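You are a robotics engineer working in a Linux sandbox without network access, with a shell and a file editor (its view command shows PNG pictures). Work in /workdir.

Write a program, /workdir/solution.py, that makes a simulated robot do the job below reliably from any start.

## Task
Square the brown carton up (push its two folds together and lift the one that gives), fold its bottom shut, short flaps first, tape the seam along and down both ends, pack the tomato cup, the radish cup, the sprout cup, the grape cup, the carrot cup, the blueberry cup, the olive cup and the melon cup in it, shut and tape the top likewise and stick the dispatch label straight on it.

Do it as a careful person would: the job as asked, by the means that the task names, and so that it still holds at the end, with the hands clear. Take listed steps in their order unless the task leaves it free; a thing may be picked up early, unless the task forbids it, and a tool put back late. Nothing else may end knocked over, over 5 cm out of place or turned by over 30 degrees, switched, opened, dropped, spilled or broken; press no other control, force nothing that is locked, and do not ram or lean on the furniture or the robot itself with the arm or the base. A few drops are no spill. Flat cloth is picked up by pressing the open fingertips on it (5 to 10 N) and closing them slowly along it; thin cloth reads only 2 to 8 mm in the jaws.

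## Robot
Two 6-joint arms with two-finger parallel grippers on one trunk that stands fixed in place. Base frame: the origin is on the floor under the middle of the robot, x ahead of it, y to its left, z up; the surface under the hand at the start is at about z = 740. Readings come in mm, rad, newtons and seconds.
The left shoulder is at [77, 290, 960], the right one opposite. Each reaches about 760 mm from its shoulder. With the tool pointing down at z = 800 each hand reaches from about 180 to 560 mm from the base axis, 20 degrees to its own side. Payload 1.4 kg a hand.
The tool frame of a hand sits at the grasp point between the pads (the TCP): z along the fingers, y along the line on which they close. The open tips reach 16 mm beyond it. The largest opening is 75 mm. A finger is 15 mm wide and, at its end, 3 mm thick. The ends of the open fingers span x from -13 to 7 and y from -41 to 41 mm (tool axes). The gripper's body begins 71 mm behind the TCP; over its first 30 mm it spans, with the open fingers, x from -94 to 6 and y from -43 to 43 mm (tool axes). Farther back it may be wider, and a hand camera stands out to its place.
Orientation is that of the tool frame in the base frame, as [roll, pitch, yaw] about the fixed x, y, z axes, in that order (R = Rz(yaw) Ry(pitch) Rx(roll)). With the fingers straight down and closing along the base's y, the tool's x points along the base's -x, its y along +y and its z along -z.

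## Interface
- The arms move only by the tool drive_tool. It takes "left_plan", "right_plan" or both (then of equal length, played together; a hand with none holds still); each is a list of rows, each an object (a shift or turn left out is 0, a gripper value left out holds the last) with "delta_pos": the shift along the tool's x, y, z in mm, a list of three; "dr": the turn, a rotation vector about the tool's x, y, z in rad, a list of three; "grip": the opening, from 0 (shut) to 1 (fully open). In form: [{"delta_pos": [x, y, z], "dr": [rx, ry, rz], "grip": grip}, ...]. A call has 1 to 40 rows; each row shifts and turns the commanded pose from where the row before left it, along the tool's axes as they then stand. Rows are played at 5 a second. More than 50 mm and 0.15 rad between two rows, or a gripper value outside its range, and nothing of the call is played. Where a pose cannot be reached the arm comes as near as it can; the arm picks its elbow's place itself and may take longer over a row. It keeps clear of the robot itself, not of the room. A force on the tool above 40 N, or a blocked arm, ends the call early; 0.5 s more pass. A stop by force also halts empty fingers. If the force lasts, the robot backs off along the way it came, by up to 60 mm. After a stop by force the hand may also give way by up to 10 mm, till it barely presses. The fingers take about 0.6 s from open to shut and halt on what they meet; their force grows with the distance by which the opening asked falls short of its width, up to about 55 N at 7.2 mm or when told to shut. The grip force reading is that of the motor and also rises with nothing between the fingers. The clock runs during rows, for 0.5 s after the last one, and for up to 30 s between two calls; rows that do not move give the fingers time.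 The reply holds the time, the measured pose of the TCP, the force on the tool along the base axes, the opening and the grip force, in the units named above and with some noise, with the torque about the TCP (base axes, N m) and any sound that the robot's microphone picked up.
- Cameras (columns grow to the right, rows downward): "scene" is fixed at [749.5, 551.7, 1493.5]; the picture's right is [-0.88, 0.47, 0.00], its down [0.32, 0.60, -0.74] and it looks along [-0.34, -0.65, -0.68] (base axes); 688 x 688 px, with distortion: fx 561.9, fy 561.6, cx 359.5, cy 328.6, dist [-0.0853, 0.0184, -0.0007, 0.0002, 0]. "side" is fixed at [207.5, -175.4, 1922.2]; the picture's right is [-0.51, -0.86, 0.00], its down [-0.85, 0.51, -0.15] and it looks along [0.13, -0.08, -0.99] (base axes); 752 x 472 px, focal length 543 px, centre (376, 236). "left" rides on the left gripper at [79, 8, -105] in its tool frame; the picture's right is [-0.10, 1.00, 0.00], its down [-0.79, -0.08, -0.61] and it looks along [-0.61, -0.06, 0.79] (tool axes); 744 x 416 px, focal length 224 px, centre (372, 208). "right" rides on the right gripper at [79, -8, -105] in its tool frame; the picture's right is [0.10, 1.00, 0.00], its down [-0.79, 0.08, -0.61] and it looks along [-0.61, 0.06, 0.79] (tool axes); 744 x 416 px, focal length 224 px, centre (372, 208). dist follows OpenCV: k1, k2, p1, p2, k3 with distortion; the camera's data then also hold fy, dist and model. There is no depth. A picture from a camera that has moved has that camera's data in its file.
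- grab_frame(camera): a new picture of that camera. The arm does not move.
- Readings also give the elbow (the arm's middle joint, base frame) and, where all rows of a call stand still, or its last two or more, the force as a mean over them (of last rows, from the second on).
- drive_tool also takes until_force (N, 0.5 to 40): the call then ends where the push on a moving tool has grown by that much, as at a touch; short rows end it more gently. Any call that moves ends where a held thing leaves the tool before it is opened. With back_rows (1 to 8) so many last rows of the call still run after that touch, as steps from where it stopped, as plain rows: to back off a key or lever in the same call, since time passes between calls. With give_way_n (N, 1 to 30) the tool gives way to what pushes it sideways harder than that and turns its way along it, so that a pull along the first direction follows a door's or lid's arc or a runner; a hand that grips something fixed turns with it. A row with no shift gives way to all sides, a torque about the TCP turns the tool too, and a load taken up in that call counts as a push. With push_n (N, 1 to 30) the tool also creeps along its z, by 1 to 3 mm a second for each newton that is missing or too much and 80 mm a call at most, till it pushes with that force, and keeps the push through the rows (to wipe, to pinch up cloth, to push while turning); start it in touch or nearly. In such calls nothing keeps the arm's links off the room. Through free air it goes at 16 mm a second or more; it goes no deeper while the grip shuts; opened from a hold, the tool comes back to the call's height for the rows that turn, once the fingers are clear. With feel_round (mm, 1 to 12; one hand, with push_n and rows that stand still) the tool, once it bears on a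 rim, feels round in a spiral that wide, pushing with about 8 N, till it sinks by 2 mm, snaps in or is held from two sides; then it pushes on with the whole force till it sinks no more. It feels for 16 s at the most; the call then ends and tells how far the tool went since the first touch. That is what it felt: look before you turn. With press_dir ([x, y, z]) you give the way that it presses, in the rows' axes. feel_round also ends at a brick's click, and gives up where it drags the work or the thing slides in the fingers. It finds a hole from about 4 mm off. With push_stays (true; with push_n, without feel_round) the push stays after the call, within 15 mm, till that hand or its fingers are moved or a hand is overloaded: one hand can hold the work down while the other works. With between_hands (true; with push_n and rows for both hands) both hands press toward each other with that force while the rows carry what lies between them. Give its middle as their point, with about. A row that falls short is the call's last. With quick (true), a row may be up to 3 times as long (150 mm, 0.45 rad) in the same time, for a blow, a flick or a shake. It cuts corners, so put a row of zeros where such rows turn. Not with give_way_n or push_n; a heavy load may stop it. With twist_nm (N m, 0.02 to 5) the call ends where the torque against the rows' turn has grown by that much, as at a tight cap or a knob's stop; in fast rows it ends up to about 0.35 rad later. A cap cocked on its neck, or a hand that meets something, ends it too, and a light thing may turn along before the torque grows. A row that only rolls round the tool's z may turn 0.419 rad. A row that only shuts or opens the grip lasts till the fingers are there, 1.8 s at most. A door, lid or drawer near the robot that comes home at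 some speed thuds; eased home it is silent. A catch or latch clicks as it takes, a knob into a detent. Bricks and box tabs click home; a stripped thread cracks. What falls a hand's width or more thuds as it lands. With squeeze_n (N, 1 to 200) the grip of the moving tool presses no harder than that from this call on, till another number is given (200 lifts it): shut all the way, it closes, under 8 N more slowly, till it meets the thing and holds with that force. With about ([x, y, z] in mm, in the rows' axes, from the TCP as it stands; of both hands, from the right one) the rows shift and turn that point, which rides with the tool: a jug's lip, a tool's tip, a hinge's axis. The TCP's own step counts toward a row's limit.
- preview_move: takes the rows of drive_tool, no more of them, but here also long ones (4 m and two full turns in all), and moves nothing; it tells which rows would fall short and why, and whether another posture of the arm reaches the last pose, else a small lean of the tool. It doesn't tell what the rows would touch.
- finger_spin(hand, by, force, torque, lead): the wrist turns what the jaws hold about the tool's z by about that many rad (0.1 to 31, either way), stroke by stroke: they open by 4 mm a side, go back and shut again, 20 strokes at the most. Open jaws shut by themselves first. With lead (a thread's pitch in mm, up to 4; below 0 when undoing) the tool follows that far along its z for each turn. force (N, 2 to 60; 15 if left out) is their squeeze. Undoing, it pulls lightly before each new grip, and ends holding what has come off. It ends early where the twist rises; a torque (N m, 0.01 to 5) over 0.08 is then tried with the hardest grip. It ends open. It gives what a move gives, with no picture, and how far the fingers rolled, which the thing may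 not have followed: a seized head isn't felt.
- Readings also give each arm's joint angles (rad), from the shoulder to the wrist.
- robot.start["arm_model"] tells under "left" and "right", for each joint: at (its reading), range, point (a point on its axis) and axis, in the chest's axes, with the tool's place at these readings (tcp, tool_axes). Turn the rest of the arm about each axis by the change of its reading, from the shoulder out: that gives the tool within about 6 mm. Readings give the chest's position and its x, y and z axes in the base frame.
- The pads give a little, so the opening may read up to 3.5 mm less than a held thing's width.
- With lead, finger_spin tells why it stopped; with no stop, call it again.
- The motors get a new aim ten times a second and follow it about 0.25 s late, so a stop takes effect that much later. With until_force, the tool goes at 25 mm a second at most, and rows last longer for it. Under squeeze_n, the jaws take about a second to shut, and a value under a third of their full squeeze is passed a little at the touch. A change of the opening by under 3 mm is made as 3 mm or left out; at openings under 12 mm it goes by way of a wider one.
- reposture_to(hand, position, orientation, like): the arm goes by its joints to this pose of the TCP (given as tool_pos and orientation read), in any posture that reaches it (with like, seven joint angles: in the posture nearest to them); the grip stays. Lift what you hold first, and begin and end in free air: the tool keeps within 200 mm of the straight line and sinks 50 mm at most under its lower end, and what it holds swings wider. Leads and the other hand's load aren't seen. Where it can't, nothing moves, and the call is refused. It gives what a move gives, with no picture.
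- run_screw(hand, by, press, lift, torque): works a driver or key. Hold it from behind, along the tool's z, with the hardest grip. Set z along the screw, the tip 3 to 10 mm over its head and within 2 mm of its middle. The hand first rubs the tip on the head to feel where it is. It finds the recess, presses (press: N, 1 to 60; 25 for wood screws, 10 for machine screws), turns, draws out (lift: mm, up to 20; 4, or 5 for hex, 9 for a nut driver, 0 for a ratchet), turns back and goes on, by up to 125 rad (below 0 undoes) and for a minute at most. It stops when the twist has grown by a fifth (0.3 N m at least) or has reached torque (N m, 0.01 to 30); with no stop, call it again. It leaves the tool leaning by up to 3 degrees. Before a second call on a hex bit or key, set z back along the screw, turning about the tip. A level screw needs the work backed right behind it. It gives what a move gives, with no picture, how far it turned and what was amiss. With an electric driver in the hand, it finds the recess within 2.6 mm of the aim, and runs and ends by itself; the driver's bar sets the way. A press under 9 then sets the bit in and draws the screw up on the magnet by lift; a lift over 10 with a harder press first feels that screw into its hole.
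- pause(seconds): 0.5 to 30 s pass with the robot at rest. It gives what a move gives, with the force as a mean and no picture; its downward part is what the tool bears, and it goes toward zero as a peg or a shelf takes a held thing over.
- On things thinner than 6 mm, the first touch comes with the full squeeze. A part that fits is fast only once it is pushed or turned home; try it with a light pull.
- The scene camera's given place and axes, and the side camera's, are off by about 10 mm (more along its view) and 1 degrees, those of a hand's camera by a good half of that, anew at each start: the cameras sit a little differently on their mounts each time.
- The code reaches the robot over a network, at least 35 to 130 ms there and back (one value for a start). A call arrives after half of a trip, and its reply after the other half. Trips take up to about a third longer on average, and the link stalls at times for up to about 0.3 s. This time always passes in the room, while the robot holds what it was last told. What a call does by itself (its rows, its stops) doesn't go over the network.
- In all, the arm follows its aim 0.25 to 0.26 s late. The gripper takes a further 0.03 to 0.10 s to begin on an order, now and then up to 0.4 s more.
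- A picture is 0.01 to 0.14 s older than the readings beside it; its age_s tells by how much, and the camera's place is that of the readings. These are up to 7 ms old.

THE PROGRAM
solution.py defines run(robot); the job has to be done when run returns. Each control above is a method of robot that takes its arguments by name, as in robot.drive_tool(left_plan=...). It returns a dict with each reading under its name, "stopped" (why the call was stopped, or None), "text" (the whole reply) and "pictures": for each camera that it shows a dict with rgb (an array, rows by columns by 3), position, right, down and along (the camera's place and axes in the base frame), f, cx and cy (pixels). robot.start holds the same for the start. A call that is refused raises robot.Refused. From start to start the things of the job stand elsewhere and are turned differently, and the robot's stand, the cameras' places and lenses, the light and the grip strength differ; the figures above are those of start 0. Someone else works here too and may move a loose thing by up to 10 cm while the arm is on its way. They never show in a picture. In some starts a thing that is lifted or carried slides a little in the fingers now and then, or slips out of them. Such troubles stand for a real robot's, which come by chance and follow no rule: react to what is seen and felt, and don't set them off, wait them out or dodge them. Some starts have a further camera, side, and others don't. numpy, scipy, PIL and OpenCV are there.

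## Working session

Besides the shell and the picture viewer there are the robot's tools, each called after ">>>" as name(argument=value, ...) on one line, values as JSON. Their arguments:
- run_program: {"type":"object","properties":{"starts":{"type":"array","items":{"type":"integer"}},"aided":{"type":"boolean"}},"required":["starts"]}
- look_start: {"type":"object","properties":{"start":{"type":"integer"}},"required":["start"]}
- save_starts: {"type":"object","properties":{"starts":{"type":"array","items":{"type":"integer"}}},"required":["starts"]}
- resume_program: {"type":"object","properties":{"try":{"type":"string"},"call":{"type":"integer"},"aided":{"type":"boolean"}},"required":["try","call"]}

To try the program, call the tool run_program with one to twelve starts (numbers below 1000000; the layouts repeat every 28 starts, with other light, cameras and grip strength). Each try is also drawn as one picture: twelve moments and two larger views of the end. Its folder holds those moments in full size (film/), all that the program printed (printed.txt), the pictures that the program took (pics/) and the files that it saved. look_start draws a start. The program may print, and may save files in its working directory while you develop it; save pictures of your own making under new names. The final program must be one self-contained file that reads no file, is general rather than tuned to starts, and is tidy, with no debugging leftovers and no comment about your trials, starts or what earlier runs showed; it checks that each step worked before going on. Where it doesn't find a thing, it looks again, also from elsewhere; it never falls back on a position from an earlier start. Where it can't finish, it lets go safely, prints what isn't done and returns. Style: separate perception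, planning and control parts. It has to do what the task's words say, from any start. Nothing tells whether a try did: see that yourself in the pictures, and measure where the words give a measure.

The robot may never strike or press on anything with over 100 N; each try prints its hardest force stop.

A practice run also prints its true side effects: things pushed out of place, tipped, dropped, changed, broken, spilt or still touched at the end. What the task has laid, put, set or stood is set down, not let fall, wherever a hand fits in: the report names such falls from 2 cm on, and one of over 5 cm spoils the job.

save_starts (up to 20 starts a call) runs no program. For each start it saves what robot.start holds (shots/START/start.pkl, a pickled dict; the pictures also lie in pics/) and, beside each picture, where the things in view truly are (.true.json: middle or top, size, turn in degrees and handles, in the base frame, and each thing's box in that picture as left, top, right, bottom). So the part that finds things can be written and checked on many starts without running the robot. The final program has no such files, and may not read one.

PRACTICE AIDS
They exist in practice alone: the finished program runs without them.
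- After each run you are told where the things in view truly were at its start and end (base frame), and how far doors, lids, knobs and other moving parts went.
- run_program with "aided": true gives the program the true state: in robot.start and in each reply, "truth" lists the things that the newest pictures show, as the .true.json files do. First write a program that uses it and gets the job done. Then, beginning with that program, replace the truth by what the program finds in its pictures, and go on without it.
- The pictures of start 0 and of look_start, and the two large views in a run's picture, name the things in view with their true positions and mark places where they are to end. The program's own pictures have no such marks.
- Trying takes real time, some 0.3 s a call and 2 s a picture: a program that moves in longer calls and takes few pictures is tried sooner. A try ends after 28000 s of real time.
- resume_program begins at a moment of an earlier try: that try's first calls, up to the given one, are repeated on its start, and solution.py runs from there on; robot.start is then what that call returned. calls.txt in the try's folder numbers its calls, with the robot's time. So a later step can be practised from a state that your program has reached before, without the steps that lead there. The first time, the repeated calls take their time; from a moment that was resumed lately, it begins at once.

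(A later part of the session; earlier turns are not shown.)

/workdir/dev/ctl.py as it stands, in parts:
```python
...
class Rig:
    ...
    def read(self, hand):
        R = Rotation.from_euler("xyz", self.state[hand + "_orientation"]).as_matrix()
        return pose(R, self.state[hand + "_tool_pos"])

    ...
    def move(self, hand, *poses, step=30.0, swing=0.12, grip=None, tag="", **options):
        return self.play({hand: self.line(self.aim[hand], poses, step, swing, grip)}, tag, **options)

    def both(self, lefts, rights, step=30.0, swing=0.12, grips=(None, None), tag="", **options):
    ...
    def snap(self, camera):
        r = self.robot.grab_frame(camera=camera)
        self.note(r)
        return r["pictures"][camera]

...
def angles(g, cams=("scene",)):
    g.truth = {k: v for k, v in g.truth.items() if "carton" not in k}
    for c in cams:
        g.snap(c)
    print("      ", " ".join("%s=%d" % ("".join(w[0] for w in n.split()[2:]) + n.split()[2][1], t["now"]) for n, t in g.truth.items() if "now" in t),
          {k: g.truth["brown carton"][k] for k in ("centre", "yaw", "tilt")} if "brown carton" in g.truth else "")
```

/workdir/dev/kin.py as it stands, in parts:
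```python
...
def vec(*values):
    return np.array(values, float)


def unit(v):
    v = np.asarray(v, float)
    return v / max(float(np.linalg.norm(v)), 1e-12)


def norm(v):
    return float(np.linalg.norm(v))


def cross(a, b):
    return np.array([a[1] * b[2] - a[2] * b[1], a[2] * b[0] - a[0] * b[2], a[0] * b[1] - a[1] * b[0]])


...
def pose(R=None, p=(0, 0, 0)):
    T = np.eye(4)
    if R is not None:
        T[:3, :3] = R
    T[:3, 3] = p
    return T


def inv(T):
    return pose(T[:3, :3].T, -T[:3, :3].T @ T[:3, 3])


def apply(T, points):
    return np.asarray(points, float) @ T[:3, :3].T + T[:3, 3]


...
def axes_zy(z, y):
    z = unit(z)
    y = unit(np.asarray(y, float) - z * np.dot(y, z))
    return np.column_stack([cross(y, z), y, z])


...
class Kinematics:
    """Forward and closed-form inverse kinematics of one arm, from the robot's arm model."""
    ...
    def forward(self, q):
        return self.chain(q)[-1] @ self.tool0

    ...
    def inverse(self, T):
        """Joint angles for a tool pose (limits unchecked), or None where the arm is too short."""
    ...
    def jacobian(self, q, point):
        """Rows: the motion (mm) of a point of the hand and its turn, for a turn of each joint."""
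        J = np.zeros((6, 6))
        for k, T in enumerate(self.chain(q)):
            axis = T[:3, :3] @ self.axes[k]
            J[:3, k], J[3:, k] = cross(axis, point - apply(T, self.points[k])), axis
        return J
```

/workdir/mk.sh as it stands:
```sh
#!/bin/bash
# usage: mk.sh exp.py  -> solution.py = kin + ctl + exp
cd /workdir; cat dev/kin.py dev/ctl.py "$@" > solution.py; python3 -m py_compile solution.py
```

>>> run_program(starts=[11], aided=true)

```text
start 11: the program ran to its end; ended at 48 s after 49 calls; force stops 0; side effects: none; picture: runs/008_start11/film.png
truly, at the start (base frame, mm): brown carton middle [435.0, 65.0, 742.0], turned -90.0 degrees; tomato cup middle [408.0, 251.0, 770.0], turned 72.0 degrees; brown carton inside top [393.0, 65.0, 828.0], turned -90.0 degrees; radish cup middle [323.0, -532.0, 770.0], turned 174.0 degrees; sprout cup middle [404.0, 373.0, 770.0], turned 97.0 degrees; grape cup middle [504.0, 273.0, 770.0], turned 157.0 degrees; carrot cup middle [660.0, 352.0, 770.0], turned 110.0 degrees; blueberry cup middle [569.0, 384.0, 770.0], turned 164.0 degrees; olive cup middle [620.0, 210.0, 770.0], turned -94.0 degrees; melon cup middle [778.0, 278.0, 770.0], turned -145.0 degrees; dispatch label middle [510.0, -475.0, 815.0], turned -90.0 degrees; brown carton back bottom flap middle [344.0, -105.0, 752.0], turned to 0.0 degrees (shut 90.0, open 0.0); brown carton front bottom flap middle [344.0, 65.0, 742.0], turned to 0.0 degrees (shut 90.0, open 0.0); brown carton left bottom flap middle [348.0, 105.0, 749.0], turned to 0.0 degrees (shut 90.0, open 0.0); brown carton back wall middle [435.0, -105.0, 752.0], turned to 178.0 degrees (shut 90.0, open 0.0); brown carton left wall middle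 [435.0, 105.0, 749.0], turned to 2.0 degrees (shut 90.0, open 0.0)
truly, at the end (base frame, mm): brown carton middle [449.0, 88.0, 742.0], turned -100.0 degrees; tomato cup middle [410.0, 258.0, 770.0], turned 71.0 degrees; brown carton inside top [408.0, 96.0, 828.0], turned -100.0 degrees; radish cup middle [323.0, -532.0, 770.0], turned 174.0 degrees; sprout cup middle [404.0, 373.0, 770.0], turned 97.0 degrees; grape cup middle [504.0, 273.0, 770.0], turned 157.0 degrees; carrot cup middle [660.0, 352.0, 770.0], turned 110.0 degrees; blueberry cup middle [569.0, 384.0, 770.0], turned 164.0 degrees; olive cup middle [620.0, 210.0, 770.0], turned -94.0 degrees; melon cup middle [778.0, 278.0, 770.0], turned -145.0 degrees; dispatch label middle [510.0, -475.0, 815.0], turned -90.0 degrees; brown carton back bottom flap middle [329.0, -63.0, 751.0], turned to 0.4 degrees (shut 90.0, open 0.0); brown carton back wall middle [419.0, -79.0, 752.0], turned to 178.0 degrees (shut 90.0, open 0.0); brown carton back top flap middle [509.0, -95.0, 752.0], turned to -0.2 degrees (shut 90.0, open 0.0); red tape gun middle [454.0, -341.0, 769.0], turned 10.0 degrees; brown carton left bottom flap middle [370.0, 143.0, 749.0], turned to -0.0 degrees (shut 90.0, open 0.0)
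truly, parts that move: brown carton back bottom flap turns from 90 (shut) to 0 (open) degrees: 0 at the start, 0 to 0.4 on the way, 0.4 at the end; brown carton front bottom flap turns from 90 (shut) to 0 (open) degrees: 0 at the start, 0 to 0.4 on the way, 0.3 at the end; brown carton left bottom flap turns from 90 (shut) to 0 (open) degrees: 0 at the start, 0 to 0 on the way, -0 at the end; brown carton back wall turns from 90 (shut) to 0 (open) degrees: 178 at the start, 178 to 178 on the way, 178 at the end; brown carton left wall turns from 90 (shut) to 0 (open) degrees: 2 at the start, 2 to 2 on the way, 2 at the end; brown carton back top flap turns from 90 (shut) to 0 (open) degrees: 0 at the start, -0.2 to 0 on the way, -0.2 at the end; brown carton front top flap turns from 90 (shut) to 0 (open) degrees: -0 at the start, -0 to 0.5 on the way, 0.5 at the end
] e[-1.  -0.1 -1.2] a0.6 F[5 2 0] o0.0  
 20.2 [0, 0, 10] R p[ 440 -102  777] e[3.6 1.8 6.2] a1.0 F[-3 -3  7] o0.0  
 21.1 [0, 0, -3] R p[454 -94 776] e[17.5  9.1 18.4] a5.3 F[-1 -1  9] o0.0  
 22.0 [0, 0, -8] R p[458 -92 776] e[21.5 11.5 22.9] a6.8 F[-2 -2 13] o0.0  
 22.8 [0, 0, -14] R p[462 -90 775] e[25.4 13.2 28.3] a8.2 F[-2 -1 13] o0.0  
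 23.6 [0, 0, -20] R p[467 -88 774] e[29.8 15.7 33.5] a9.6 F[ 0 -1 13] o0.0  
 24.4 [10, 0, -20] R p[476 -89 773] e[28.9 14.2 32.4] a9.5 F[-9 -3 18] o0.0  
 25.2 [20, 0, -20] R p[484 -88 773] e[27.2 15.6 32.3] a9.3 F[-10  -2  21] o0.0  
 26.0 [0, 0, -20] R p[469 -92 774] e[32.6 11.3 33.3] a10.1 F[5 0 7] o0.0  
 26.8 [-20, 0, -20] R p[452 -93 774] e[35.3 10.2 33.1] a10.6 F[ 5 -1  8] o0.0  
 27.7 [0, 0, -20] R p[466 -87 773] e[29.2 16.7 32.3] a9.6 F[-10  -4  20] o0.0  
 28.5 [0, 15, -20] R p[469 -79 773] e[31.9  9.3 31.9] a9.6 F[-8 -6 20] o0.0  
 29.3 [0, -15, -20] R p[468 -98 774] e[31.3 19.9 32.7] a10.5 F[-3  0 15] o0.0  
 30.1 [0, 0, -10] R p[464 -95 775] e[27.3  8.5 24.2] a8.0 F[ 2 -1  4] o0.0  
 30.9 [0, 0, 10] R p[ 447 -100  777] e[9.9 2.9 6.4] a2.6 F[ 4  0 -2] o0.0  
 32.1 [0, 0, 80] R p[ 438 -104  840] e[ 1.1 -1.1 -0.9] a0.3 F[ 0  1 -4] o0.0  
 35.1            R p[ 333 -156  847] e[ 1.  -0.8 -0.4] a0.7 F[-5  0  2] o0.0  
 36.3 [0, 0, 10] R p[ 332 -156  776] e[-0.1 -0.5 -0.8] a0.7 F[ 0 -1  2] o0.0  
 37.1 [0, 0, -3] R p[ 332 -155  768] e[-0.6  0.2  3.5] a0.7 F[-4 -1  7] o0.0  
 38.1 [0, 0, -8] R p[ 330 -153  767] e[-1.9  2.2  7.6] a1.7 F[ 4 -2  9] o0.0  
 38.9 [0, 0, -14] R p[ 329 -150  766] e[-3.5  4.6 12.4] a2.9 F[ 0 -4 15] o0.0  
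 39.7 [0, 0, -20] R p[ 326 -148  765] e[-5.9  6.6 17.8] a4.7 F[ 2 -5 19] o0.0  
 40.5 [10, 0, -20] R p[ 328 -148  765] e[-14.    6.7  17.8] a6.1 F[-3 -2 13] o0.0  
 41.3 [20, 0, -20] R p[ 330 -150  765] e[-22.    5.5  17.7] a7.4 F[-6 -1  9] o0.0  
 42.2 [0, 0, -20] R p[ 326 -148  765] e[-6.1  7.5 18.1] a5.1 F[ 6 -5 16] o0.0  
 43.0 [-20, 0, -20] R p[ 313 -143  766] e[ 0.8 12.3 18.5] a6.5 F[ 6 -4 14] o0.0  
 43.8 [0, 0, -20] R p[ 319 -146  766] e[-13.2   9.5  18.5] a6.9 F[-6  2 10] o0.0  
 44.6 [0, 15, -20] R p[ 317 -136  766] e[-15.4   4.   18.4] a6.6 F[ 2 -7 12] o0.0  
 45.4 [0, -15, -20] R p[ 324 -158  765] e[-8.8 11.8 18.1] a6.4 F[-1  4  9] o0.0  
 46.2 [0, 0, -10] R p[ 322 -153  767] e[-9.9  2.4  9.4] a3.8 F[ 4 -5  5] o0.0  
 47.1 [0, 0, 10] R p[ 330 -156  778] e[-2.  -0.4  0.3] a0.7 F[ 1  0 -2] o0.0  
 48.3 [0, 0, 80] R p[ 332 -155  847] e[-0.2  0.2 -0.7] a0.4 F[ 1  0 -2] o0.0
```

```bash
cd /workdir; ls runs/008_start11; cat > tmp/stiff.py <<'EOF'
import sys,pickle,glob; sys.path.insert(0,'dev')
from kin import *
np.set_printoptions(precision=2,suppress=True,linewidth=200)
s=pickle.load(open('shots/11/start.pkl','rb'))
K=Kinematics(s,'right')
D=[];TT=[]
for l in open(glob.glob('runs/008_start11/**/log.txt',recursive=True)[0]):
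    e=eval(l); st=e['s']
    q=np.array(st['right_joint angles'])[K.USED]; qc=K.inverse(np.array(e['aim']['right']))
    J=K.jacobian(q,np.array(st['right_tool_pos']))
    tau=J[:3].T@np.array(st['right_ft_force'])/1000+J[3:].T@np.array(st['right_moment'])
    D.append(q-qc);TT.append(tau)
D=np.array(D);TT=np.array(TT)
for j in range(6):
    k=(D[:,j]@TT[:,j])/(D[:,j]@D[:,j]); print(j,'k',round(k,1),'res',np.std(TT[:,j]-k*D[:,j]).round(2),'range',np.degrees([D[:,j].min(),D[:,j].max()]),TT[:,j].min().round(2),TT[:,j].max().round(2))
for i in list(range(2,8))+list(range(17,24)): print(np.degrees(D[i]),TT[i])
EOF
python3 tmp/stiff.py
```

```text
calls.txt
film
film.png
log.txt
pics
printed.txt
solution.py
0 k 228.7 res 0.55 range [-0.5  0.2] -1.98 1.41
1 k 319.8 res 1.1 range [-1.86  0.43] -11.44 1.53
2 k 284.0 res 1.43 range [-1.15  0.7 ] -7.38 1.76
3 k 14.1 res 0.46 range [-8.88  6.43] -2.18 2.09
4 k 13.6 res 0.2 range [-6.24  2.48] -1.45 0.72
5 k 9.3 res 0.07 range [-0.96  1.13] -0.19 0.23
[ 0.12 -0.43 -0.01  0.28  0.13  0.32] [-0.08 -0.69 -0.11  0.31  0.01 -0.05]
[ 0.06 -0.33 -0.09  0.42  0.13  0.32] [-0.1  -0.5   0.37  0.66 -0.07  0.01]
[ 0.12 -0.72 -0.16  0.95  0.19  0.32] [-0.13 -3.41 -1.78  0.26 -0.06 -0.03]
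[ 0.06 -1.31 -0.36  1.79  0.19  0.21] [ 0.12 -6.28 -2.48  1.18 -0.16 -0.  ]
[ 0.12 -1.69 -0.52  3.02  0.19  0.21] [-0.48 -9.61 -4.28  1.32 -0.03 -0.06]
[ 0.09 -1.51 -0.49  4.36 -0.5   0.24] [ 0.05 -9.08 -4.02  1.35 -0.28  0.02]
[-0.12  0.1  -0.2   0.64 -0.25  0.2 ] [-0.29 -0.37 -1.74 -0.9   0.09  0.06]
[-0.   -0.69 -0.25  0.05  0.03  0.2 ] [-0.47 -2.15 -0.26 -0.18  0.22 -0.08]
[ 0.11 -0.71 -0.51 -4.08  0.55  0.2 ] [-0.21 -3.64 -2.06 -1.21  0.17 -0.02]
[ 0.11 -0.79 -0.36 -5.53  0.55  0.2 ] [-0.35 -4.83 -2.33 -1.52  0.25 -0.03]
[ 0.11 -1.04 -0.41 -6.66  0.66  0.2 ] [ 0.06 -5.27 -2.82 -1.81  0.11  0.02]
[ 0.11 -1.19 -0.47 -7.77  0.72  0.2 ] [-0.43 -5.67 -3.49 -2.18  0.28  0.  ]
[ 0.12 -1.12 -0.34 -7.89  0.84  0.49] [ 0.65 -6.3  -1.44 -1.49  0.07  0.09]
```

```bash
cd /workdir; cat >> dev/kin.py <<'EOF'

    STIFFNESS = np.array([250.0, 320.0, 280.0, 13.5, 13.5, 12.0])

    def loaded(self, T, force, point=None, torque=(0, 0, 0)):
        """The pose to command so that the soft arm, standing at T, exerts this force (N) at the point."""
        q = self.inverse(T)
        if q is None:
            return T
        J = self.jacobian(q, T[:3, 3] if point is None else point)
        tau = J[:3].T @ np.asarray(force, float) / 1000 + J[3:].T @ np.asarray(torque, float)
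        return self.forward(q + tau / self.STIFFNESS) @ inv(self.forward(q)) @ T
EOF
cat >> dev/ctl.py <<'EOF'


TIP = vec(-3, 0, 16)


def tool(tip, z, y=Y):
    R = axes_zy(z, y)
    return pose(R, tip - R @ TIP)


def push(g, hand, T, F):
    return g.kin[hand].loaded(T, F, apply(T, TIP))


def tip(g, hand):
    return apply(g.read(hand), TIP)


def sd(a):
    return math.sin(math.radians(a))


def cd(a):
    return math.cos(math.radians(a))
EOF
cat > dev/e2.py <<'EOF'
def run(robot):
    g=Rig(robot)
    c,ex,ey=vec(435,65,740),-Y,X
    A=c-125*ex; B=c+125*ex; C=B+170*ex
    t=lambda p,tilt: tool(p,ex*sd(tilt)-Z*cd(tilt))
    g.verbose=False
    g.both([t(A-ex*10+Z*150,5)],[t(C+ex*12+Z*150,-5)],grips=(0,0))
    g.both([t(A-ex*10+Z*15,5),t(A-ex*10+Z*0,5)],[t(C+ex*12+Z*15,-5),t(C+ex*12+Z*0,-5)])
    g.both([push(g,'left',t(A-ex*3,8),ex*5)],[push(g,'right',t(C+ex*3,-8),-ex*5)],step=5)
    g.verbose=True
    for F in (8,12,15,18,21,24,27,30):
        g.both([push(g,'left',t(A-ex*3,8),ex*F)],[push(g,'right',t(C+ex*3+Z*20,-8),-ex*F)],step=5,tag='F%d'%F)
        if norm(tip(g,'left')-tip(g,'right'))<400: break
    angles(g)
EOF
./mk.sh dev/e2.py
```

```text
(no output)
```

>>> run_program(starts=[11], aided=true)

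```text
start 11: the program ran to its end; ended at 14 s after 10 calls; force stops 0; side effects: cup carton is still touched; cup carton right is still touched; cup carton back is still touched; cup carton left is still touched; picture: runs/009_start11/film.png
truly, at the start (base frame, mm): brown carton middle [435.0, 65.0, 742.0], turned -90.0 degrees; tomato cup middle [408.0, 251.0, 770.0], turned 72.0 degrees; brown carton inside top [393.0, 65.0, 828.0], turned -90.0 degrees; radish cup middle [323.0, -532.0, 770.0], turned 174.0 degrees; sprout cup middle [404.0, 373.0, 770.0], turned 97.0 degrees; grape cup middle [504.0, 273.0, 770.0], turned 157.0 degrees; carrot cup middle [660.0, 352.0, 770.0], turned 110.0 degrees; blueberry cup middle [569.0, 384.0, 770.0], turned 164.0 degrees; olive cup middle [620.0, 210.0, 770.0], turned -94.0 degrees; melon cup middle [778.0, 278.0, 770.0], turned -145.0 degrees; dispatch label middle [510.0, -475.0, 815.0], turned -90.0 degrees; brown carton back bottom flap middle [344.0, -105.0, 752.0], turned to 0.0 degrees (shut 90.0, open 0.0); brown carton front bottom flap middle [344.0, 65.0, 742.0], turned to 0.0 degrees (shut 90.0, open 0.0); brown carton left bottom flap middle [348.0, 105.0, 749.0], turned to 0.0 degrees (shut 90.0, open 0.0); brown carton back wall middle [435.0, -105.0, 752.0], turned to 178.0 degrees (shut 90.0, open 0.0); brown carton left wall middle [435.0, 105.0, 749.0], turned to 2.0 degrees (shut 90.0, open 0.0)
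truly, at the end (base frame, mm): brown carton middle [437.0, 66.0, 742.0], turned -90.0 degrees; tomato cup middle [408.0, 251.0, 770.0], turned 72.0 degrees; brown carton inside top [395.0, 67.0, 829.0], turned -90.0 degrees; radish cup middle [323.0, -532.0, 770.0], turned 174.0 degrees; sprout cup middle [404.0, 373.0, 770.0], turned 97.0 degrees; grape cup middle [504.0, 273.0, 770.0], turned 157.0 degrees; carrot cup middle [660.0, 352.0, 770.0], turned 110.0 degrees; blueberry cup middle [569.0, 384.0, 770.0], turned 164.0 degrees; olive cup middle [620.0, 210.0, 770.0], turned -94.0 degrees; melon cup middle [778.0, 278.0, 770.0], turned -145.0 degrees; dispatch label middle [510.0, -475.0, 815.0], turned -90.0 degrees; brown carton left wall middle [437.0, 108.0, 759.0], turned to 8.9 degrees (shut 90.0, open 0.0); brown carton right wall middle [436.0, -143.0, 755.0], turned to 8.9 degrees (shut 90.0, open 0.0); red tape gun middle [454.0, -341.0, 769.0], turned 10.0 degrees; brown carton left bottom flap middle [350.0, 108.0, 759.0], turned to 0.0 degrees (shut 90.0, open 0.0); brown carton right bottom flap middle [348.0, -142.0, 755.0], turned to -0.0 degrees (shut 90.0, open 0.0)
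truly, parts that move: brown carton back bottom flap turns from 90 (shut) to 0 (open) degrees: 0 at the start, 0 to 0 on the way, 0 at the end; brown carton front bottom flap turns from 90 (shut) to 0 (open) degrees: 0 at the start, 0 to 0 on the way, 0 at the end; brown carton left bottom flap turns from 90 (shut) to 0 (open) degrees: 0 at the start, 0 to 0 on the way, 0 at the end; brown carton back wall turns from 90 (shut) to 0 (open) degrees: 178 at the start, 171.1 to 178 on the way, 171.1 at the end; brown carton left wall turns from 90 (shut) to 0 (open) degrees: 2 at the start, 2 to 8.9 on the way, 8.9 at the end; brown carton left top flap turns from 90 (shut) to 0 (open) degrees: 0 at the start, 0 to 0 on the way, 0 at the end; brown carton right wall turns from 90 (shut) to 0 (open) degrees: 8.9 at the start, 8.9 to 8.9 on the way, 8.9 at the end; brown carton right bottom flap turns from 90 (shut) to 0 (open) degrees: -0 at the start, -0 to -0 on the way, -0 at the end
  8.4 F8         L p[434 187 757] e[-0.4 15.7 -3. ] a4.2 F[-2  7  0] o0.0 R p[ 432 -228  775] e[ -0.8 -15.7  -4.7] a4.3 F[-1 -5 -3] o0.0  
  9.6 F12        L p[436 186 758] e[-0.1 25.6 -5.4] a7.2 F[-5 10  1] o0.0 R p[ 432 -227  776] e[ -2.1 -26.3  -6.3] a7.1 F[-2 -9 -2] o0.0  
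 10.6 F15        L p[436 185 757] e[-1.  33.5 -8.6] a9.4 F[-2 13 -1] o0.0 R p[ 432 -226  778] e[ -1.5 -33.4  -7.3] a9.3 F[ -2 -13   0] o0.0  
 11.6 F18        L p[435 184 757] e[ -2.   40.7 -11.1] a11.5 F[ 1 14  0] o0.0 R p[ 432 -224  777] e[ -2.4 -40.5 -10.3] a11.6 F[ -2 -15  -1] o0.0  
 12.7 F21        L p[436 183 757] e[ -2.3  48.3 -14.3] a13.8 F[ 2 17  0] o0.0 R p[ 432 -223  778] e[ -2.1 -47.5 -12.6] a13.7 F[  3 -20   0] o0.0  
 13.7 F24        L p[436 182 757] e[ -2.5  55.3 -17.6] a15.9 F[ 2 20  0] o0.0 R p[ 433 -221  779] e[ -1.1 -53.8 -15.1] a16.0 F[ -1 -20   1] o0.0  
       lwe=8 lbfe=0 ltfe=0 bwa=171 {'centre': [437.0, 66.0, 742.0], 'yaw': -90.0, 'tilt': 0}
```

```bash
cd /workdir; cat > dev/e2.py <<'EOF'
def run(robot):
    g=Rig(robot)
    c,ex,ey=vec(435,65,740),-Y,X
    A=c-125*ex; B=c+125*ex; C=B+170*ex
    t=lambda p,tilt: tool(p,ex*sd(tilt)-Z*cd(tilt))
    g.verbose=False
    g.both([t(A-ex*10+Z*150,5)],[t(C+ex*12+Z*150,-5)],grips=(0,0))
    g.both([t(A-ex*10+Z*15,5),t(A-ex*10+Z*0,5)],[t(C+ex*12+Z*15,-5),t(C+ex*12+Z*0,-5)])
    g.both([push(g,'left',t(A-ex*3,8),ex*5)],[push(g,'right',t(C+ex*3,-8),-ex*5)],step=5)
    g.verbose=True
    for F in (8,12,15,18,21,24,27,30):
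        g.both([push(g,'left',t(A-ex*3,8),ex*F)],[push(g,'right',t(C+ex*0+Z*40,-8),-ex*F)],step=5,tag='F%d'%F)
        angles(g)
        if g.truth['brown carton left wall']['now']>5: break
    A0=A.copy()
    for th,sh,tl,F in ((25,5,8,6),(40,30,15,3),(60,60,25,2),(80,90,35,2),(100,110,50,2),(115,120,60,2)):
        A=A0+ex*sh; B=A+250*ex
        P=B+(170 if th<30 else 155)*(ex*cd(th)+Z*sd(th))
        g.both([push(g,'left',t(A+Z*(0 if tl<40 else 12),tl),ex*F)],[push(g,'right',t(P,-15),-ex*F)],step=12,tag='th%d'%th)
        angles(g)
EOF
./mk.sh dev/e2.py
```

```text
(no output)
```

>>> run_program(starts=[11], aided=true)

```text
start 11: the program ran to its end; ended at 26 s after 29 calls; force stops 3, the hardest at 48 N; side effects: cup carton right is still touched; cup carton left is still touched; picture: runs/010_start11/film.png
truly, at the start (base frame, mm): brown carton middle [435.0, 65.0, 742.0], turned -90.0 degrees; tomato cup middle [408.0, 251.0, 770.0], turned 72.0 degrees; brown carton inside top [393.0, 65.0, 828.0], turned -90.0 degrees; radish cup middle [323.0, -532.0, 770.0], turned 174.0 degrees; sprout cup middle [404.0, 373.0, 770.0], turned 97.0 degrees; grape cup middle [504.0, 273.0, 770.0], turned 157.0 degrees; carrot cup middle [660.0, 352.0, 770.0], turned 110.0 degrees; blueberry cup middle [569.0, 384.0, 770.0], turned 164.0 degrees; olive cup middle [620.0, 210.0, 770.0], turned -94.0 degrees; melon cup middle [778.0, 278.0, 770.0], turned -145.0 degrees; dispatch label middle [510.0, -475.0, 815.0], turned -90.0 degrees; brown carton back bottom flap middle [344.0, -105.0, 752.0], turned to 0.0 degrees (shut 90.0, open 0.0); brown carton front bottom flap middle [344.0, 65.0, 742.0], turned to 0.0 degrees (shut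 90.0, open 0.0); brown carton left bottom flap middle [348.0, 105.0, 749.0], turned to 0.0 degrees (shut 90.0, open 0.0); brown carton back wall middle [435.0, -105.0, 752.0], turned to 178.0 degrees (shut 90.0, open 0.0); brown carton left wall middle [435.0, 105.0, 749.0], turned to 2.0 degrees (shut 90.0, open 0.0)
truly, at the end (base frame, mm): brown carton middle [436.0, 48.0, 742.0], turned -91.0 degrees; tomato cup middle [408.0, 251.0, 770.0], turned 72.0 degrees; brown carton inside top [394.0, 49.0, 829.0], turned -91.0 degrees; radish cup middle [323.0, -532.0, 770.0], turned 174.0 degrees; sprout cup middle [404.0, 373.0, 770.0], turned 97.0 degrees; grape cup middle [504.0, 281.0, 770.0], turned 155.0 degrees; carrot cup middle [660.0, 352.0, 770.0], turned 110.0 degrees; blueberry cup middle [569.0, 384.0, 770.0], turned 164.0 degrees; olive cup middle [620.0, 210.0, 770.0], turned -94.0 degrees; melon cup middle [778.0, 278.0, 770.0], turned -145.0 degrees; dispatch label middle [510.0, -475.0, 815.0], turned -90.0 degrees; brown carton left wall middle [438.0, 131.0, 817.0], turned to 58.9 degrees (shut 90.0, open 0.0); brown carton right wall middle [433.0, -123.0, 816.0], turned to 58.9 degrees (shut 90.0, open 0.0); brown carton left bottom flap middle [350.0, 132.0, 817.0], turned to -0.0 degrees (shut 90.0, open 0.0); brown carton left top flap middle [525.0, 129.0, 817.0], turned to -0.0 degrees (shut 90.0, open 0.0); brown carton right bottom flap middle [346.0, -121.0, 816.0], turned to -0.0 degrees (shut 90.0, open 0.0)
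truly, parts that move: brown carton back bottom flap turns from 90 (shut) to 0 (open) degrees: 0 at the start, 0 to 0 on the way, -0 at the end; brown carton front bottom flap turns from 90 (shut) to 0 (open) degrees: 0 at the start, 0 to 0 on the way, 0 at the end; brown carton left bottom flap turns from 90 (shut) to 0 (open) degrees: 0 at the start, 0 to 0 on the way, -0 at the end; brown carton back wall turns from 90 (shut) to 0 (open) degrees: 178 at the start, 121 to 178 on the way, 121.2 at the end; brown carton left wall turns from 90 (shut) to 0 (open) degrees: 2 at the start, 2 to 59 on the way, 58.9 at the end; brown carton left top flap turns from 90 (shut) to 0 (open) degrees: 0 at the start, 0 to 0 on the way, -0 at the end; brown carton right bottom flap turns from 90 (shut) to 0 (open) degrees: -0 at the start, -0 to -0 on the way, -0 at the end; brown carton right wall turns from 90 (shut) to 0 (open) degrees: 58.9 at the start, 58.9 to 58.9 on the way, 58.9 at the end
=2 lbfe=0 ltfe=0 bwa=178 {'centre': [436.0, 67.0, 753.0], 'yaw': -90.0, 'tilt': 5}
 14.1 F21        L p[436 183 758] e[ -1.3  48.5 -14. ] a13.8 F[ 3 17 -1] o0.0 R p[ 432 -221  800] e[ -2.4 -48.4 -11.1] a14.0 F[ -6 -20   2] o0.0  
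       lwe=2 lbfe=0 ltfe=0 bwa=177 {'centre': [437.0, 67.0, 754.0], 'yaw': -90.0, 'tilt': 6}
 15.2 F24        L p[436 182 758] e[ -1.6  55.5 -17.2] a15.9 F[-3 21 -2] o0.0 R p[ 430 -221  798] e[ -3.6 -56.  -16.3] a16.1 F[ -4 -20   1] o0.0  
       lwe=2 lbfe=0 ltfe=0 bwa=177 {'centre': [436.0, 67.0, 753.0], 'yaw': -90.0, 'tilt': 5}
 16.6 F27        L p[437 180 758] e[ -1.7  61.7 -21. ] a17.9 F[-5 23  1] o0.0 R p[ 430 -219  798] e[ -4.2 -61.9 -19.4] a18.1 F[  4 -22   1] o0.0  
       lwe=15 lbfe=0 ltfe=0 bwa=164 {'centre': [436.0, 65.0, 742.0], 'yaw': -91.0, 'tilt': 0}
 18.4 th25       L p[435 183 757] e[ 0.3 13.6 -2.2] a3.5 F[-2  6  1] o0.0 R p[ 431 -222  826] e[ -1.8 -15.3  -6. ] a4.9 F[ 7 -3 -2] o0.0  
       lwe=22 lbfe=0 ltfe=0 bwa=158 {'centre': [435.0, 62.0, 744.0], 'yaw': -90.0, 'tilt': 1}
 19.7 th40       L p[434 180 756] e[ 0.6 24.4 -2.1] a6.8 F[-5 10  8] o0.0 R p[ 430 -218  851] e[ -2.5 -13.6  -6. ] a3.5 F[-2 -4 -2] o0.0  
       lwe=22 lbfe=0 ltfe=0 bwa=157 {'centre': [434.0, 60.0, 752.0], 'yaw': -90.0, 'tilt': 5}
 21.2 th60       L p[432 178 754] e[-0.  45.8 -3. ] a13.1 F[ 2 21 25] o0.0 R p[ 431 -208  888] e[ -1.3 -11.6  -3.3] a2.9 F[ 0 -5 -2] o0.0  
       lwe=22 lbfe=0 ltfe=0 bwa=158 fbfr=0 {'centre': [434.0, 61.0, 764.0], 'yaw': -90.0, 'tilt': 10}
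 22.4 th80       L p[433 185 755] e[ 0.7 80.4 -0.4] a24.5 F[0 2 9] o0.0 R p[ 430 -208  893] e[ -2.3 -32.5 -16.5] a4.6 F[3 0 2] o0.0 stopped in row 3 (left hand): the force on the tool passed its limit at 44 N (the readings 
       lwe=16 lbfe=0 ltfe=0 bwa=163 fbfr=0 {'centre': [434.0, 64.0, 769.0], 'yaw': -90.0, 'tilt': 13}
 24.5 th100      L p[432 178 754] e[  0.7  88.8 -10.3] a30.1 F[6 1 7] o0.0 R p[ 431 -189  899] e[ -1.9 -47.7 -10. ] a5.7 F[ 3 -1  1] o0.0 stopped in row 6 (left hand): the force on the tool passed its limit at 45 N (the readings 
       lwe=40 lbfe=0 ltfe=0 rbfi=0 bwa=139 {'centre': [435.0, 56.0, 753.0], 'yaw': -90.0, 'tilt': 5}
 26.3 th115      L p[434 176 755] e[ 2.8 94.3 -7.2] a33.1 F[ 8 -1  0] o0.0 R p[ 429 -167  898] e[ -3.7 -54.4   0.9] a6.2 F[ 2 -1  0] o0.0 stopped in row 6 (left hand): the force on the tool passed its limit at 48 N (the readings 
       lwe=58 lbfe=0 ltfe=0 rbfi=0 bwa=121 {'centre': [436.0, 48.0, 742.0], 'yaw': -91.0, 'tilt': 0}
```

```bash
cd /workdir; cat > dev/e2.py <<'EOF'
def run(robot):
    g=Rig(robot)
    c,ex,ey=vec(435,65,740),-Y,X
    A=c-125*ex; B=c+125*ex; C=B+170*ex
    t=lambda p,tilt: tool(p,ex*sd(tilt)-Z*cd(tilt))
    g.verbose=False
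    g.both([t(A-ex*10+Z*150,5)],[t(C+ex*12+Z*150,-5)],grips=(0,0))
    g.both([t(A-ex*10+Z*15,5),t(A-ex*10+Z*0,5)],[t(C+ex*12+Z*15,-5),t(C+ex*12+Z*0,-5)])
    g.both([push(g,'left',t(A-ex*3,8),ex*5)],[push(g,'right',t(C+ex*3,-8),-ex*5)],step=5)
    for F,z in ((15,10),(26,15),(26,45)):
        g.both([push(g,'left',t(A+ex*3,8),ex*F)],[push(g,'right',t(C-ex*5+Z*z,-8),-ex*F)],step=5,tag='F%d'%F)
    g.verbose=True
    angles(g)
    A0=A.copy()
    for th,sh,tl,F in ((30,0,8,12),(45,0,10,10),(60,40,20,9),(75,90,25,8),(90,140,35,7),(105,160,45,6)):
        A=A0+ex*sh; B=A+250*ex
        P=B+(170 if th<35 else 160)*(ex*cd(th)+Z*sd(th))
        g.both([push(g,'left',t(A+Z*(3 if th<50 else 12),tl),ex*F)],[push(g,'right',t(P,-15),-ex*F)],step=12,tag='th%d'%th)
        angles(g)
EOF
./mk.sh dev/e2.py
```

```text
(no output)
```

>>> run_program(starts=[11], aided=true)

```text
start 11: the program ran to its end; ended at 22 s after 19 calls; force stops 0; side effects: cup carton right is still touched; cup carton left is still touched; cup carton left top is still touched; picture: runs/011_start11/film.png
truly, at the start (base frame, mm): brown carton middle [435.0, 65.0, 742.0], turned -90.0 degrees; tomato cup middle [408.0, 251.0, 770.0], turned 72.0 degrees; brown carton inside top [393.0, 65.0, 828.0], turned -90.0 degrees; radish cup middle [323.0, -532.0, 770.0], turned 174.0 degrees; sprout cup middle [404.0, 373.0, 770.0], turned 97.0 degrees; grape cup middle [504.0, 273.0, 770.0], turned 157.0 degrees; carrot cup middle [660.0, 352.0, 770.0], turned 110.0 degrees; blueberry cup middle [569.0, 384.0, 770.0], turned 164.0 degrees; olive cup middle [620.0, 210.0, 770.0], turned -94.0 degrees; melon cup middle [778.0, 278.0, 770.0], turned -145.0 degrees; dispatch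 label middle [510.0, -475.0, 815.0], turned -90.0 degrees; brown carton back bottom flap middle [344.0, -105.0, 752.0], turned to 0.0 degrees (shut 90.0, open 0.0); brown carton front bottom flap middle [344.0, 65.0, 742.0], turned to 0.0 degrees (shut 90.0, open 0.0); brown carton left bottom flap middle [348.0, 105.0, 749.0], turned to 0.0 degrees (shut 90.0, open 0.0); brown carton back wall middle [435.0, -105.0, 752.0], turned to 178.0 degrees (shut 90.0, open 0.0); brown carton left wall middle [435.0, 105.0, 749.0], turned to 2.0 degrees (shut 90.0, open 0.0)
truly, at the end (base frame, mm): brown carton middle [437.0, -92.0, 755.0], turned -91.0 degrees; tomato cup middle [408.0, 251.0, 770.0], turned 72.0 degrees; brown carton inside top [393.0, -91.0, 841.0], turned -91.0 degrees; radish cup middle [323.0, -532.0, 770.0], turned 174.0 degrees; sprout cup middle [404.0, 373.0, 770.0], turned 97.0 degrees; grape cup middle [504.0, 273.0, 770.0], turned 157.0 degrees; carrot cup middle [660.0, 352.0, 770.0], turned 110.0 degrees; blueberry cup middle [569.0, 384.0, 770.0], turned 164.0 degrees; olive cup middle [620.0, 210.0, 770.0], turned -94.0 degrees; melon cup middle [778.0, 278.0, 770.0], turned -145.0 degrees; dispatch label middle [510.0, -475.0, 815.0], turned -90.0 degrees; brown carton right wall middle [433.0, -189.0, 838.0], turned to 110.1 degrees (shut 90.0, open 0.0); brown carton left wall middle [438.0, 64.0, 836.0], turned to 110.1 degrees (shut 90.0, open 0.0); brown carton right bottom flap middle [346.0, -188.0, 835.0], turned to -0.0 degrees (shut 90.0, open 0.0); brown carton right top flap middle [520.0, -191.0, 840.0], turned to -0.0 degrees (shut 90.0, open 0.0); brown carton left bottom flap middle [351.0, 66.0, 834.0], turned to 0.0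 degrees (shut 90.0, open 0.0)
truly, parts that move: brown carton back bottom flap turns from 90 (shut) to 0 (open) degrees: 0 at the start, 0 to 0 on the way, 0 at the end; brown carton front bottom flap turns from 90 (shut) to 0 (open) degrees: 0 at the start, 0 to 0 on the way, 0 at the end; brown carton left bottom flap turns from 90 (shut) to 0 (open) degrees: 0 at the start, 0 to 0 on the way, 0 at the end; brown carton back wall turns from 90 (shut) to 0 (open) degrees: 178 at the start, 69.9 to 178 on the way, 69.9 at the end; brown carton left wall turns from 90 (shut) to 0 (open) degrees: 2 at the start, 2 to 110.1 on the way, 110.1 at the end; brown carton left top flap turns from 90 (shut) to 0 (open) degrees: 0 at the start, 0 to 2.1 on the way, 2.1 at the end; brown carton right bottom flap turns from 90 (shut) to 0 (open) degrees: -0 at the start, -0 to -0 on the way, -0 at the end; brown carton right top flap turns from 90 (shut) to 0 (open) degrees: -0 at the start, -0 to -0 on the way, -0 at the end
       lwe=16 lbfe=0 ltfe=0 bwa=163 {'centre': [435.0, 67.0, 742.0], 'yaw': -90.0, 'tilt': 0}
 14.8 th30       L p[436 185 758] e[ 0.3 28.6 -7.6] a8.5 F[-3 10 -1] o0.0 R p[ 430 -206  842] e[ -3.4 -27.6  -8.3] a8.0 F[ 7 -8  0] o0.0  
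       lwe=31 lbfe=0 ltfe=0 rbfi=0 bwa=148 {'centre': [435.0, 65.0, 743.0], 'yaw': -91.0, 'tilt': 0}
 16.3 th45       L p[436 190 757] e[ 0.8 26.7 -7.7] a7.8 F[ 9  7 -3] o0.0 R p[ 429 -177  873] e[ -5.  -27.6  -3.8] a7.1 F[  4 -11   8] o0.0  
       lwe=44 lbfe=0 ltfe=0 rbfi=0 bwa=135 {'centre': [435.0, 69.0, 742.0], 'yaw': -91.0, 'tilt': 0}
 17.6 th60       L p[432 145 768] e[-1.9 13.  -7.2] a4.3 F[ 0  3 -3] o0.0 R p[ 430 -170  898] e[ -3.9 -10.5  -2.8] a3.0 F[-5 -4 -1] o0.0  
       lwe=73 rbfi=0 lbfe=0 ltfe=0 bwa=106 {'centre': [433.0, 18.0, 749.0], 'yaw': -90.0, 'tilt': 3}
 19.2 th75       L p[434  93 771] e[-0.4  6.8 -4.6] a2.0 F[-7  4  0] o0.0 R p[ 432 -178  913] e[-0.8 -4.5 -2.6] a1.0 F[-1 -1 -3] o0.0  
       lwe=86 rbfi=0 lbfe=0 ltfe=0 bwa=93 {'centre': [437.0, -32.0, 753.0], 'yaw': -90.0, 'tilt': 2}
 20.8 th90       L p[434  51 770] e[ 0.8  6.5 -4.3] a2.2 F[1 1 0] o0.0 R p[ 432 -187  918] e[-0.7 -2.2 -2.7] a0.9 F[ 0 -1 -2] o0.0  
       lwe=98 rbfi=0 lbfe=0 ltfe=0 bwa=81 {'centre': [438.0, -76.0, 755.0], 'yaw': -90.0, 'tilt': 2}
 22.1 th105      L p[434  36 767] e[ 1.3  4.7 -3.9] a2.0 F[-3  2  2] o0.0 R p[ 430 -172  913] e[-3.3 -5.6 -1.3] a1.1 F[-5 -2  1] o0.0  
       lwe=110 rbfi=0 rtfi=0 lbfe=0 ltfe=2 {'centre': [437.0, -92.0, 755.0], 'yaw': -91.0, 'tilt': 2}
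```

```bash
cd /workdir; cat > dev/e4.py <<'EOF'
def run(robot):
    g=Rig(robot)
    ex=-Y
    t=lambda p,tilt: tool(p,ex*sd(tilt)-Z*cd(tilt))
    A=vec(435,33,740); B=A+250*ex
    th=110
    P=lambda th:B+155*(ex*cd(th)+Z*sd(th))
    g.both([push(g,'left',t(A+Z*8,50),ex*2)],[push(g,'right',t(P(110),-15),-ex*2-Z*4)],step=8)
    angles(g)
    g.move('left',t(A+Z*70-ex*90,50),t(A+Z*200-ex*180,30),step=15)
    angles(g)
    for th in (120,135,150):
        g.move('right',push(g,'right',t(P(th),-15),-Z*2),step=8)
        angles(g)
    for th in (130,110,90,70,50):
        g.move('right',t(P(th)+ex*15,-15),step=12)
        angles(g)
EOF
./mk.sh dev/e4.py
```

```text
(no output)
```

>>> resume_program(try="011_start11", call=19, aided=true)

```text
start 11: the program ran to its end; ended at 42 s after 20 calls; force stops 0; side effects: none; picture: runs/012_start11/film.png
truly, at the start (base frame, mm): brown carton middle [435.0, 65.0, 742.0], turned -90.0 degrees; tomato cup middle [408.0, 251.0, 770.0], turned 72.0 degrees; brown carton inside top [393.0, 65.0, 828.0], turned -90.0 degrees; radish cup middle [323.0, -532.0, 770.0], turned 174.0 degrees; sprout cup middle [404.0, 373.0, 770.0], turned 97.0 degrees; grape cup middle [504.0, 273.0, 770.0], turned 157.0 degrees; carrot cup middle [660.0, 352.0, 770.0], turned 110.0 degrees; blueberry cup middle [569.0, 384.0, 770.0], turned 164.0 degrees; olive cup middle [620.0, 210.0, 770.0], turned -94.0 degrees; melon cup middle [778.0, 278.0, 770.0], turned -145.0 degrees; dispatch label middle [510.0, -475.0, 815.0], turned -90.0 degrees; brown carton back bottom flap middle [344.0, -105.0, 752.0], turned to 0.0 degrees (shut 90.0, open 0.0); brown carton front bottom flap middle [344.0, 65.0, 742.0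], turned to 0.0 degrees (shut 90.0, open 0.0); brown carton left bottom flap middle [348.0, 105.0, 749.0], turned to 0.0 degrees (shut 90.0, open 0.0); brown carton back wall middle [435.0, -105.0, 752.0], turned to 178.0 degrees (shut 90.0, open 0.0); brown carton left wall middle [435.0, 105.0, 749.0], turned to 2.0 degrees (shut 90.0, open 0.0)
truly, at the end (base frame, mm): brown carton middle [440.0, 90.0, 742.0], turned -90.0 degrees; tomato cup middle [408.0, 251.0, 770.0], turned 72.0 degrees; brown carton inside top [398.0, 89.0, 828.0], turned -90.0 degrees; radish cup middle [323.0, -532.0, 770.0], turned 174.0 degrees; sprout cup middle [404.0, 373.0, 770.0], turned 97.0 degrees; grape cup middle [504.0, 273.0, 770.0], turned 157.0 degrees; carrot cup middle [660.0, 352.0, 770.0], turned 110.0 degrees; blueberry cup middle [569.0, 384.0, 770.0], turned 164.0 degrees; olive cup middle [620.0, 210.0, 770.0], turned -94.0 degrees; melon cup middle [778.0, 278.0, 770.0], turned -145.0 degrees; dispatch label middle [510.0, -475.0, 815.0], turned -90.0 degrees; red tape gun middle [454.0, -341.0, 769.0], turned 10.0 degrees; brown carton left wall middle [440.0, 138.0, 780.0], turned to 23.9 degrees (shut 90.0, open 0.0); label feeder middle [536.0, -475.0, 777.0], turned -90.0 degrees; brown carton left bottom flap middle [353.0, 137.0, 780.0], turned to 0.2 degrees (shut 90.0, open 0.0); brown carton left top flap middle [527.0, 138.0, 779.0], turned to 1.1 degrees (shut 90.0, open 0.0)
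truly, parts that move: brown carton back bottom flap turns from 90 (shut) to 0 (open) degrees: 0 at the start, 0 to 0 on the way, 0 at the end; brown carton front bottom flap turns from 90 (shut) to 0 (open) degrees: 0 at the start, 0 to 0.1 on the way, 0.1 at the end; brown carton left bottom flap turns from 90 (shut) to 0 (open) degrees: 0 at the start, 0 to 0.2 on the way, 0.2 at the end; brown carton back wall turns from 90 (shut) to 0 (open) degrees: 178 at the start, 69.9 to 178 on the way, 156.1 at the end; brown carton left wall turns from 90 (shut) to 0 (open) degrees: 2 at the start, 2 to 113.5 on the way, 23.9 at the end; brown carton left top flap turns from 90 (shut) to 0 (open) degrees: 0 at the start, 0 to 2.1 on the way, 1.1 at the end; brown carton right bottom flap turns from 90 (shut) to 0 (open) degrees: -0 at the start, -0 to -0 on the way, -0 at the end; brown carton right top flap turns from 90 (shut) to 0 (open) degrees: -0 at the start, -0 to -0 on the way, 0 at the end
 23.5            L p[431  40 760] e[-0.7 -2.  -0.2] a0.3 F[-5  1  3] o0.0 R p[ 436 -163  902] e[2.  2.3 2.8] a0.5 F[-7 -3 -1] o0.0  
       lwe=113 rbfi=0 lbfe=0 rtfi=0 ltfe=1 {'centre': [438.0, -89.0, 747.0], 'yaw': -90.0, 'tilt': 1}
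 28.0            L p[434 219 952] e[ 2.4 -1.7 -2.4] a2.2 F[-5 -1 -2] o0.0  
       bwa=144 bbfa=0 btfa=0 lwe=35 lbfe=0 {'centre': [441.0, 72.0, 742.0], 'yaw': -90.0, 'tilt': 0}
 29.5            R p[ 436 -139  891] e[3.3 5.6 2.8] a1.2 F[-6 -1  0] o0.0  
       bwa=144 bbfa=0 btfa=0 lwe=35 lbfe=0 {'centre': [441.0, 72.0, 742.0], 'yaw': -90.0, 'tilt': 0}
 31.4            R p[ 435 -107  866] e[3.1 5.6 3. ] a1.2 F[-5 -2 -1] o0.0  
       bwa=144 bbfa=0 btfa=0 lwe=35 lbfe=0 {'centre': [441.0, 72.0, 742.0], 'yaw': -90.0, 'tilt': 0}
 33.4            R p[437 -84 835] e[4.4 4.7 4.4] a0.9 F[-6 -2  2] o0.0  
       bwa=156 bbfa=0 btfa=0 lwe=23 lbfe=0 {'centre': [440.0, 90.0, 742.0], 'yaw': -90.0, 'tilt': 0}
 35.3            R p[ 436 -131  875] e[4.5 5.4 0.6] a1.1 F[ 7  2 -2] o0.0  
       bwa=156 bbfa=0 btfa=0 lwe=23 lbfe=0 {'centre': [440.0, 90.0, 742.0], 'yaw': -90.0, 'tilt': 0}
 37.0            R p[ 436 -178  900] e[ 4.3  5.4 -0.7] a1.1 F[5 1 1] o0.0  
       bwa=156 bbfa=0 btfa=0 lwe=23 {'centre': [440.0, 90.0, 742.0], 'yaw': -90.0, 'tilt': 0}
 38.8            R p[ 436 -232  909] e[ 4.   4.1 -1.7] a1.1 F[ 0  0 -1] o0.0  
       bwa=156 lwe=23 bbfa=0 lbfe=0 {'centre': [440.0, 90.0, 742.0], 'yaw': -90.0, 'tilt': 0}
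 40.5            R p[ 437 -285  901] e[5.  4.5 0.3] a1.1 F[-5  1  1] o0.0  
       lwe=23 lbfe=0 ltfe=1 bwa=156 {'centre': [440.0, 90.0, 742.0], 'yaw': -90.0, 'tilt': 0}
 42.2            R p[ 435 -331  873] e[ 3.1  4.4 -1.4] a0.9 F[-2  0  1] o0.0  
       lwe=23 lbfe=0 ltfe=1 {'centre': [440.0, 90.0, 742.0], 'yaw': -90.0, 'tilt': 0}
```

```bash
cd /workdir; cat > dev/e4.py <<'EOF'
def run(robot):
    g=Rig(robot)
    ex=-Y
    t=lambda p,tilt: tool(p,ex*sd(tilt)-Z*cd(tilt))
    tl=lambda p,tilt: tool(p,unit(ex+0.5*X)*sd(tilt)-Z*cd(tilt),cross(cross(Z,ex+0.5*X),Z)*cd(tilt)*-1-Z*sd(tilt))
    A=vec(435,33,740); B=A+250*ex
    P=lambda th:B+150*(ex*cd(th)+Z*sd(th))
    g.both([tl(A+Z*25-ex*3,72)],[t(P(112),-25)],step=8)
    angles(g)
    for th in (120,130,140,150):
        g.both([tl(A+Z*22+ex*(22/math.tan(math.radians(th))+8),80)],[t(P(th),-35)],step=8)
        angles(g)
    g.snap('side')
    for th in (130,110,90,70,50):
        g.move('right',t(P(th)+ex*15,-25),step=12)
        angles(g)
EOF
./mk.sh dev/e4.py
```

```text
(no output)
```

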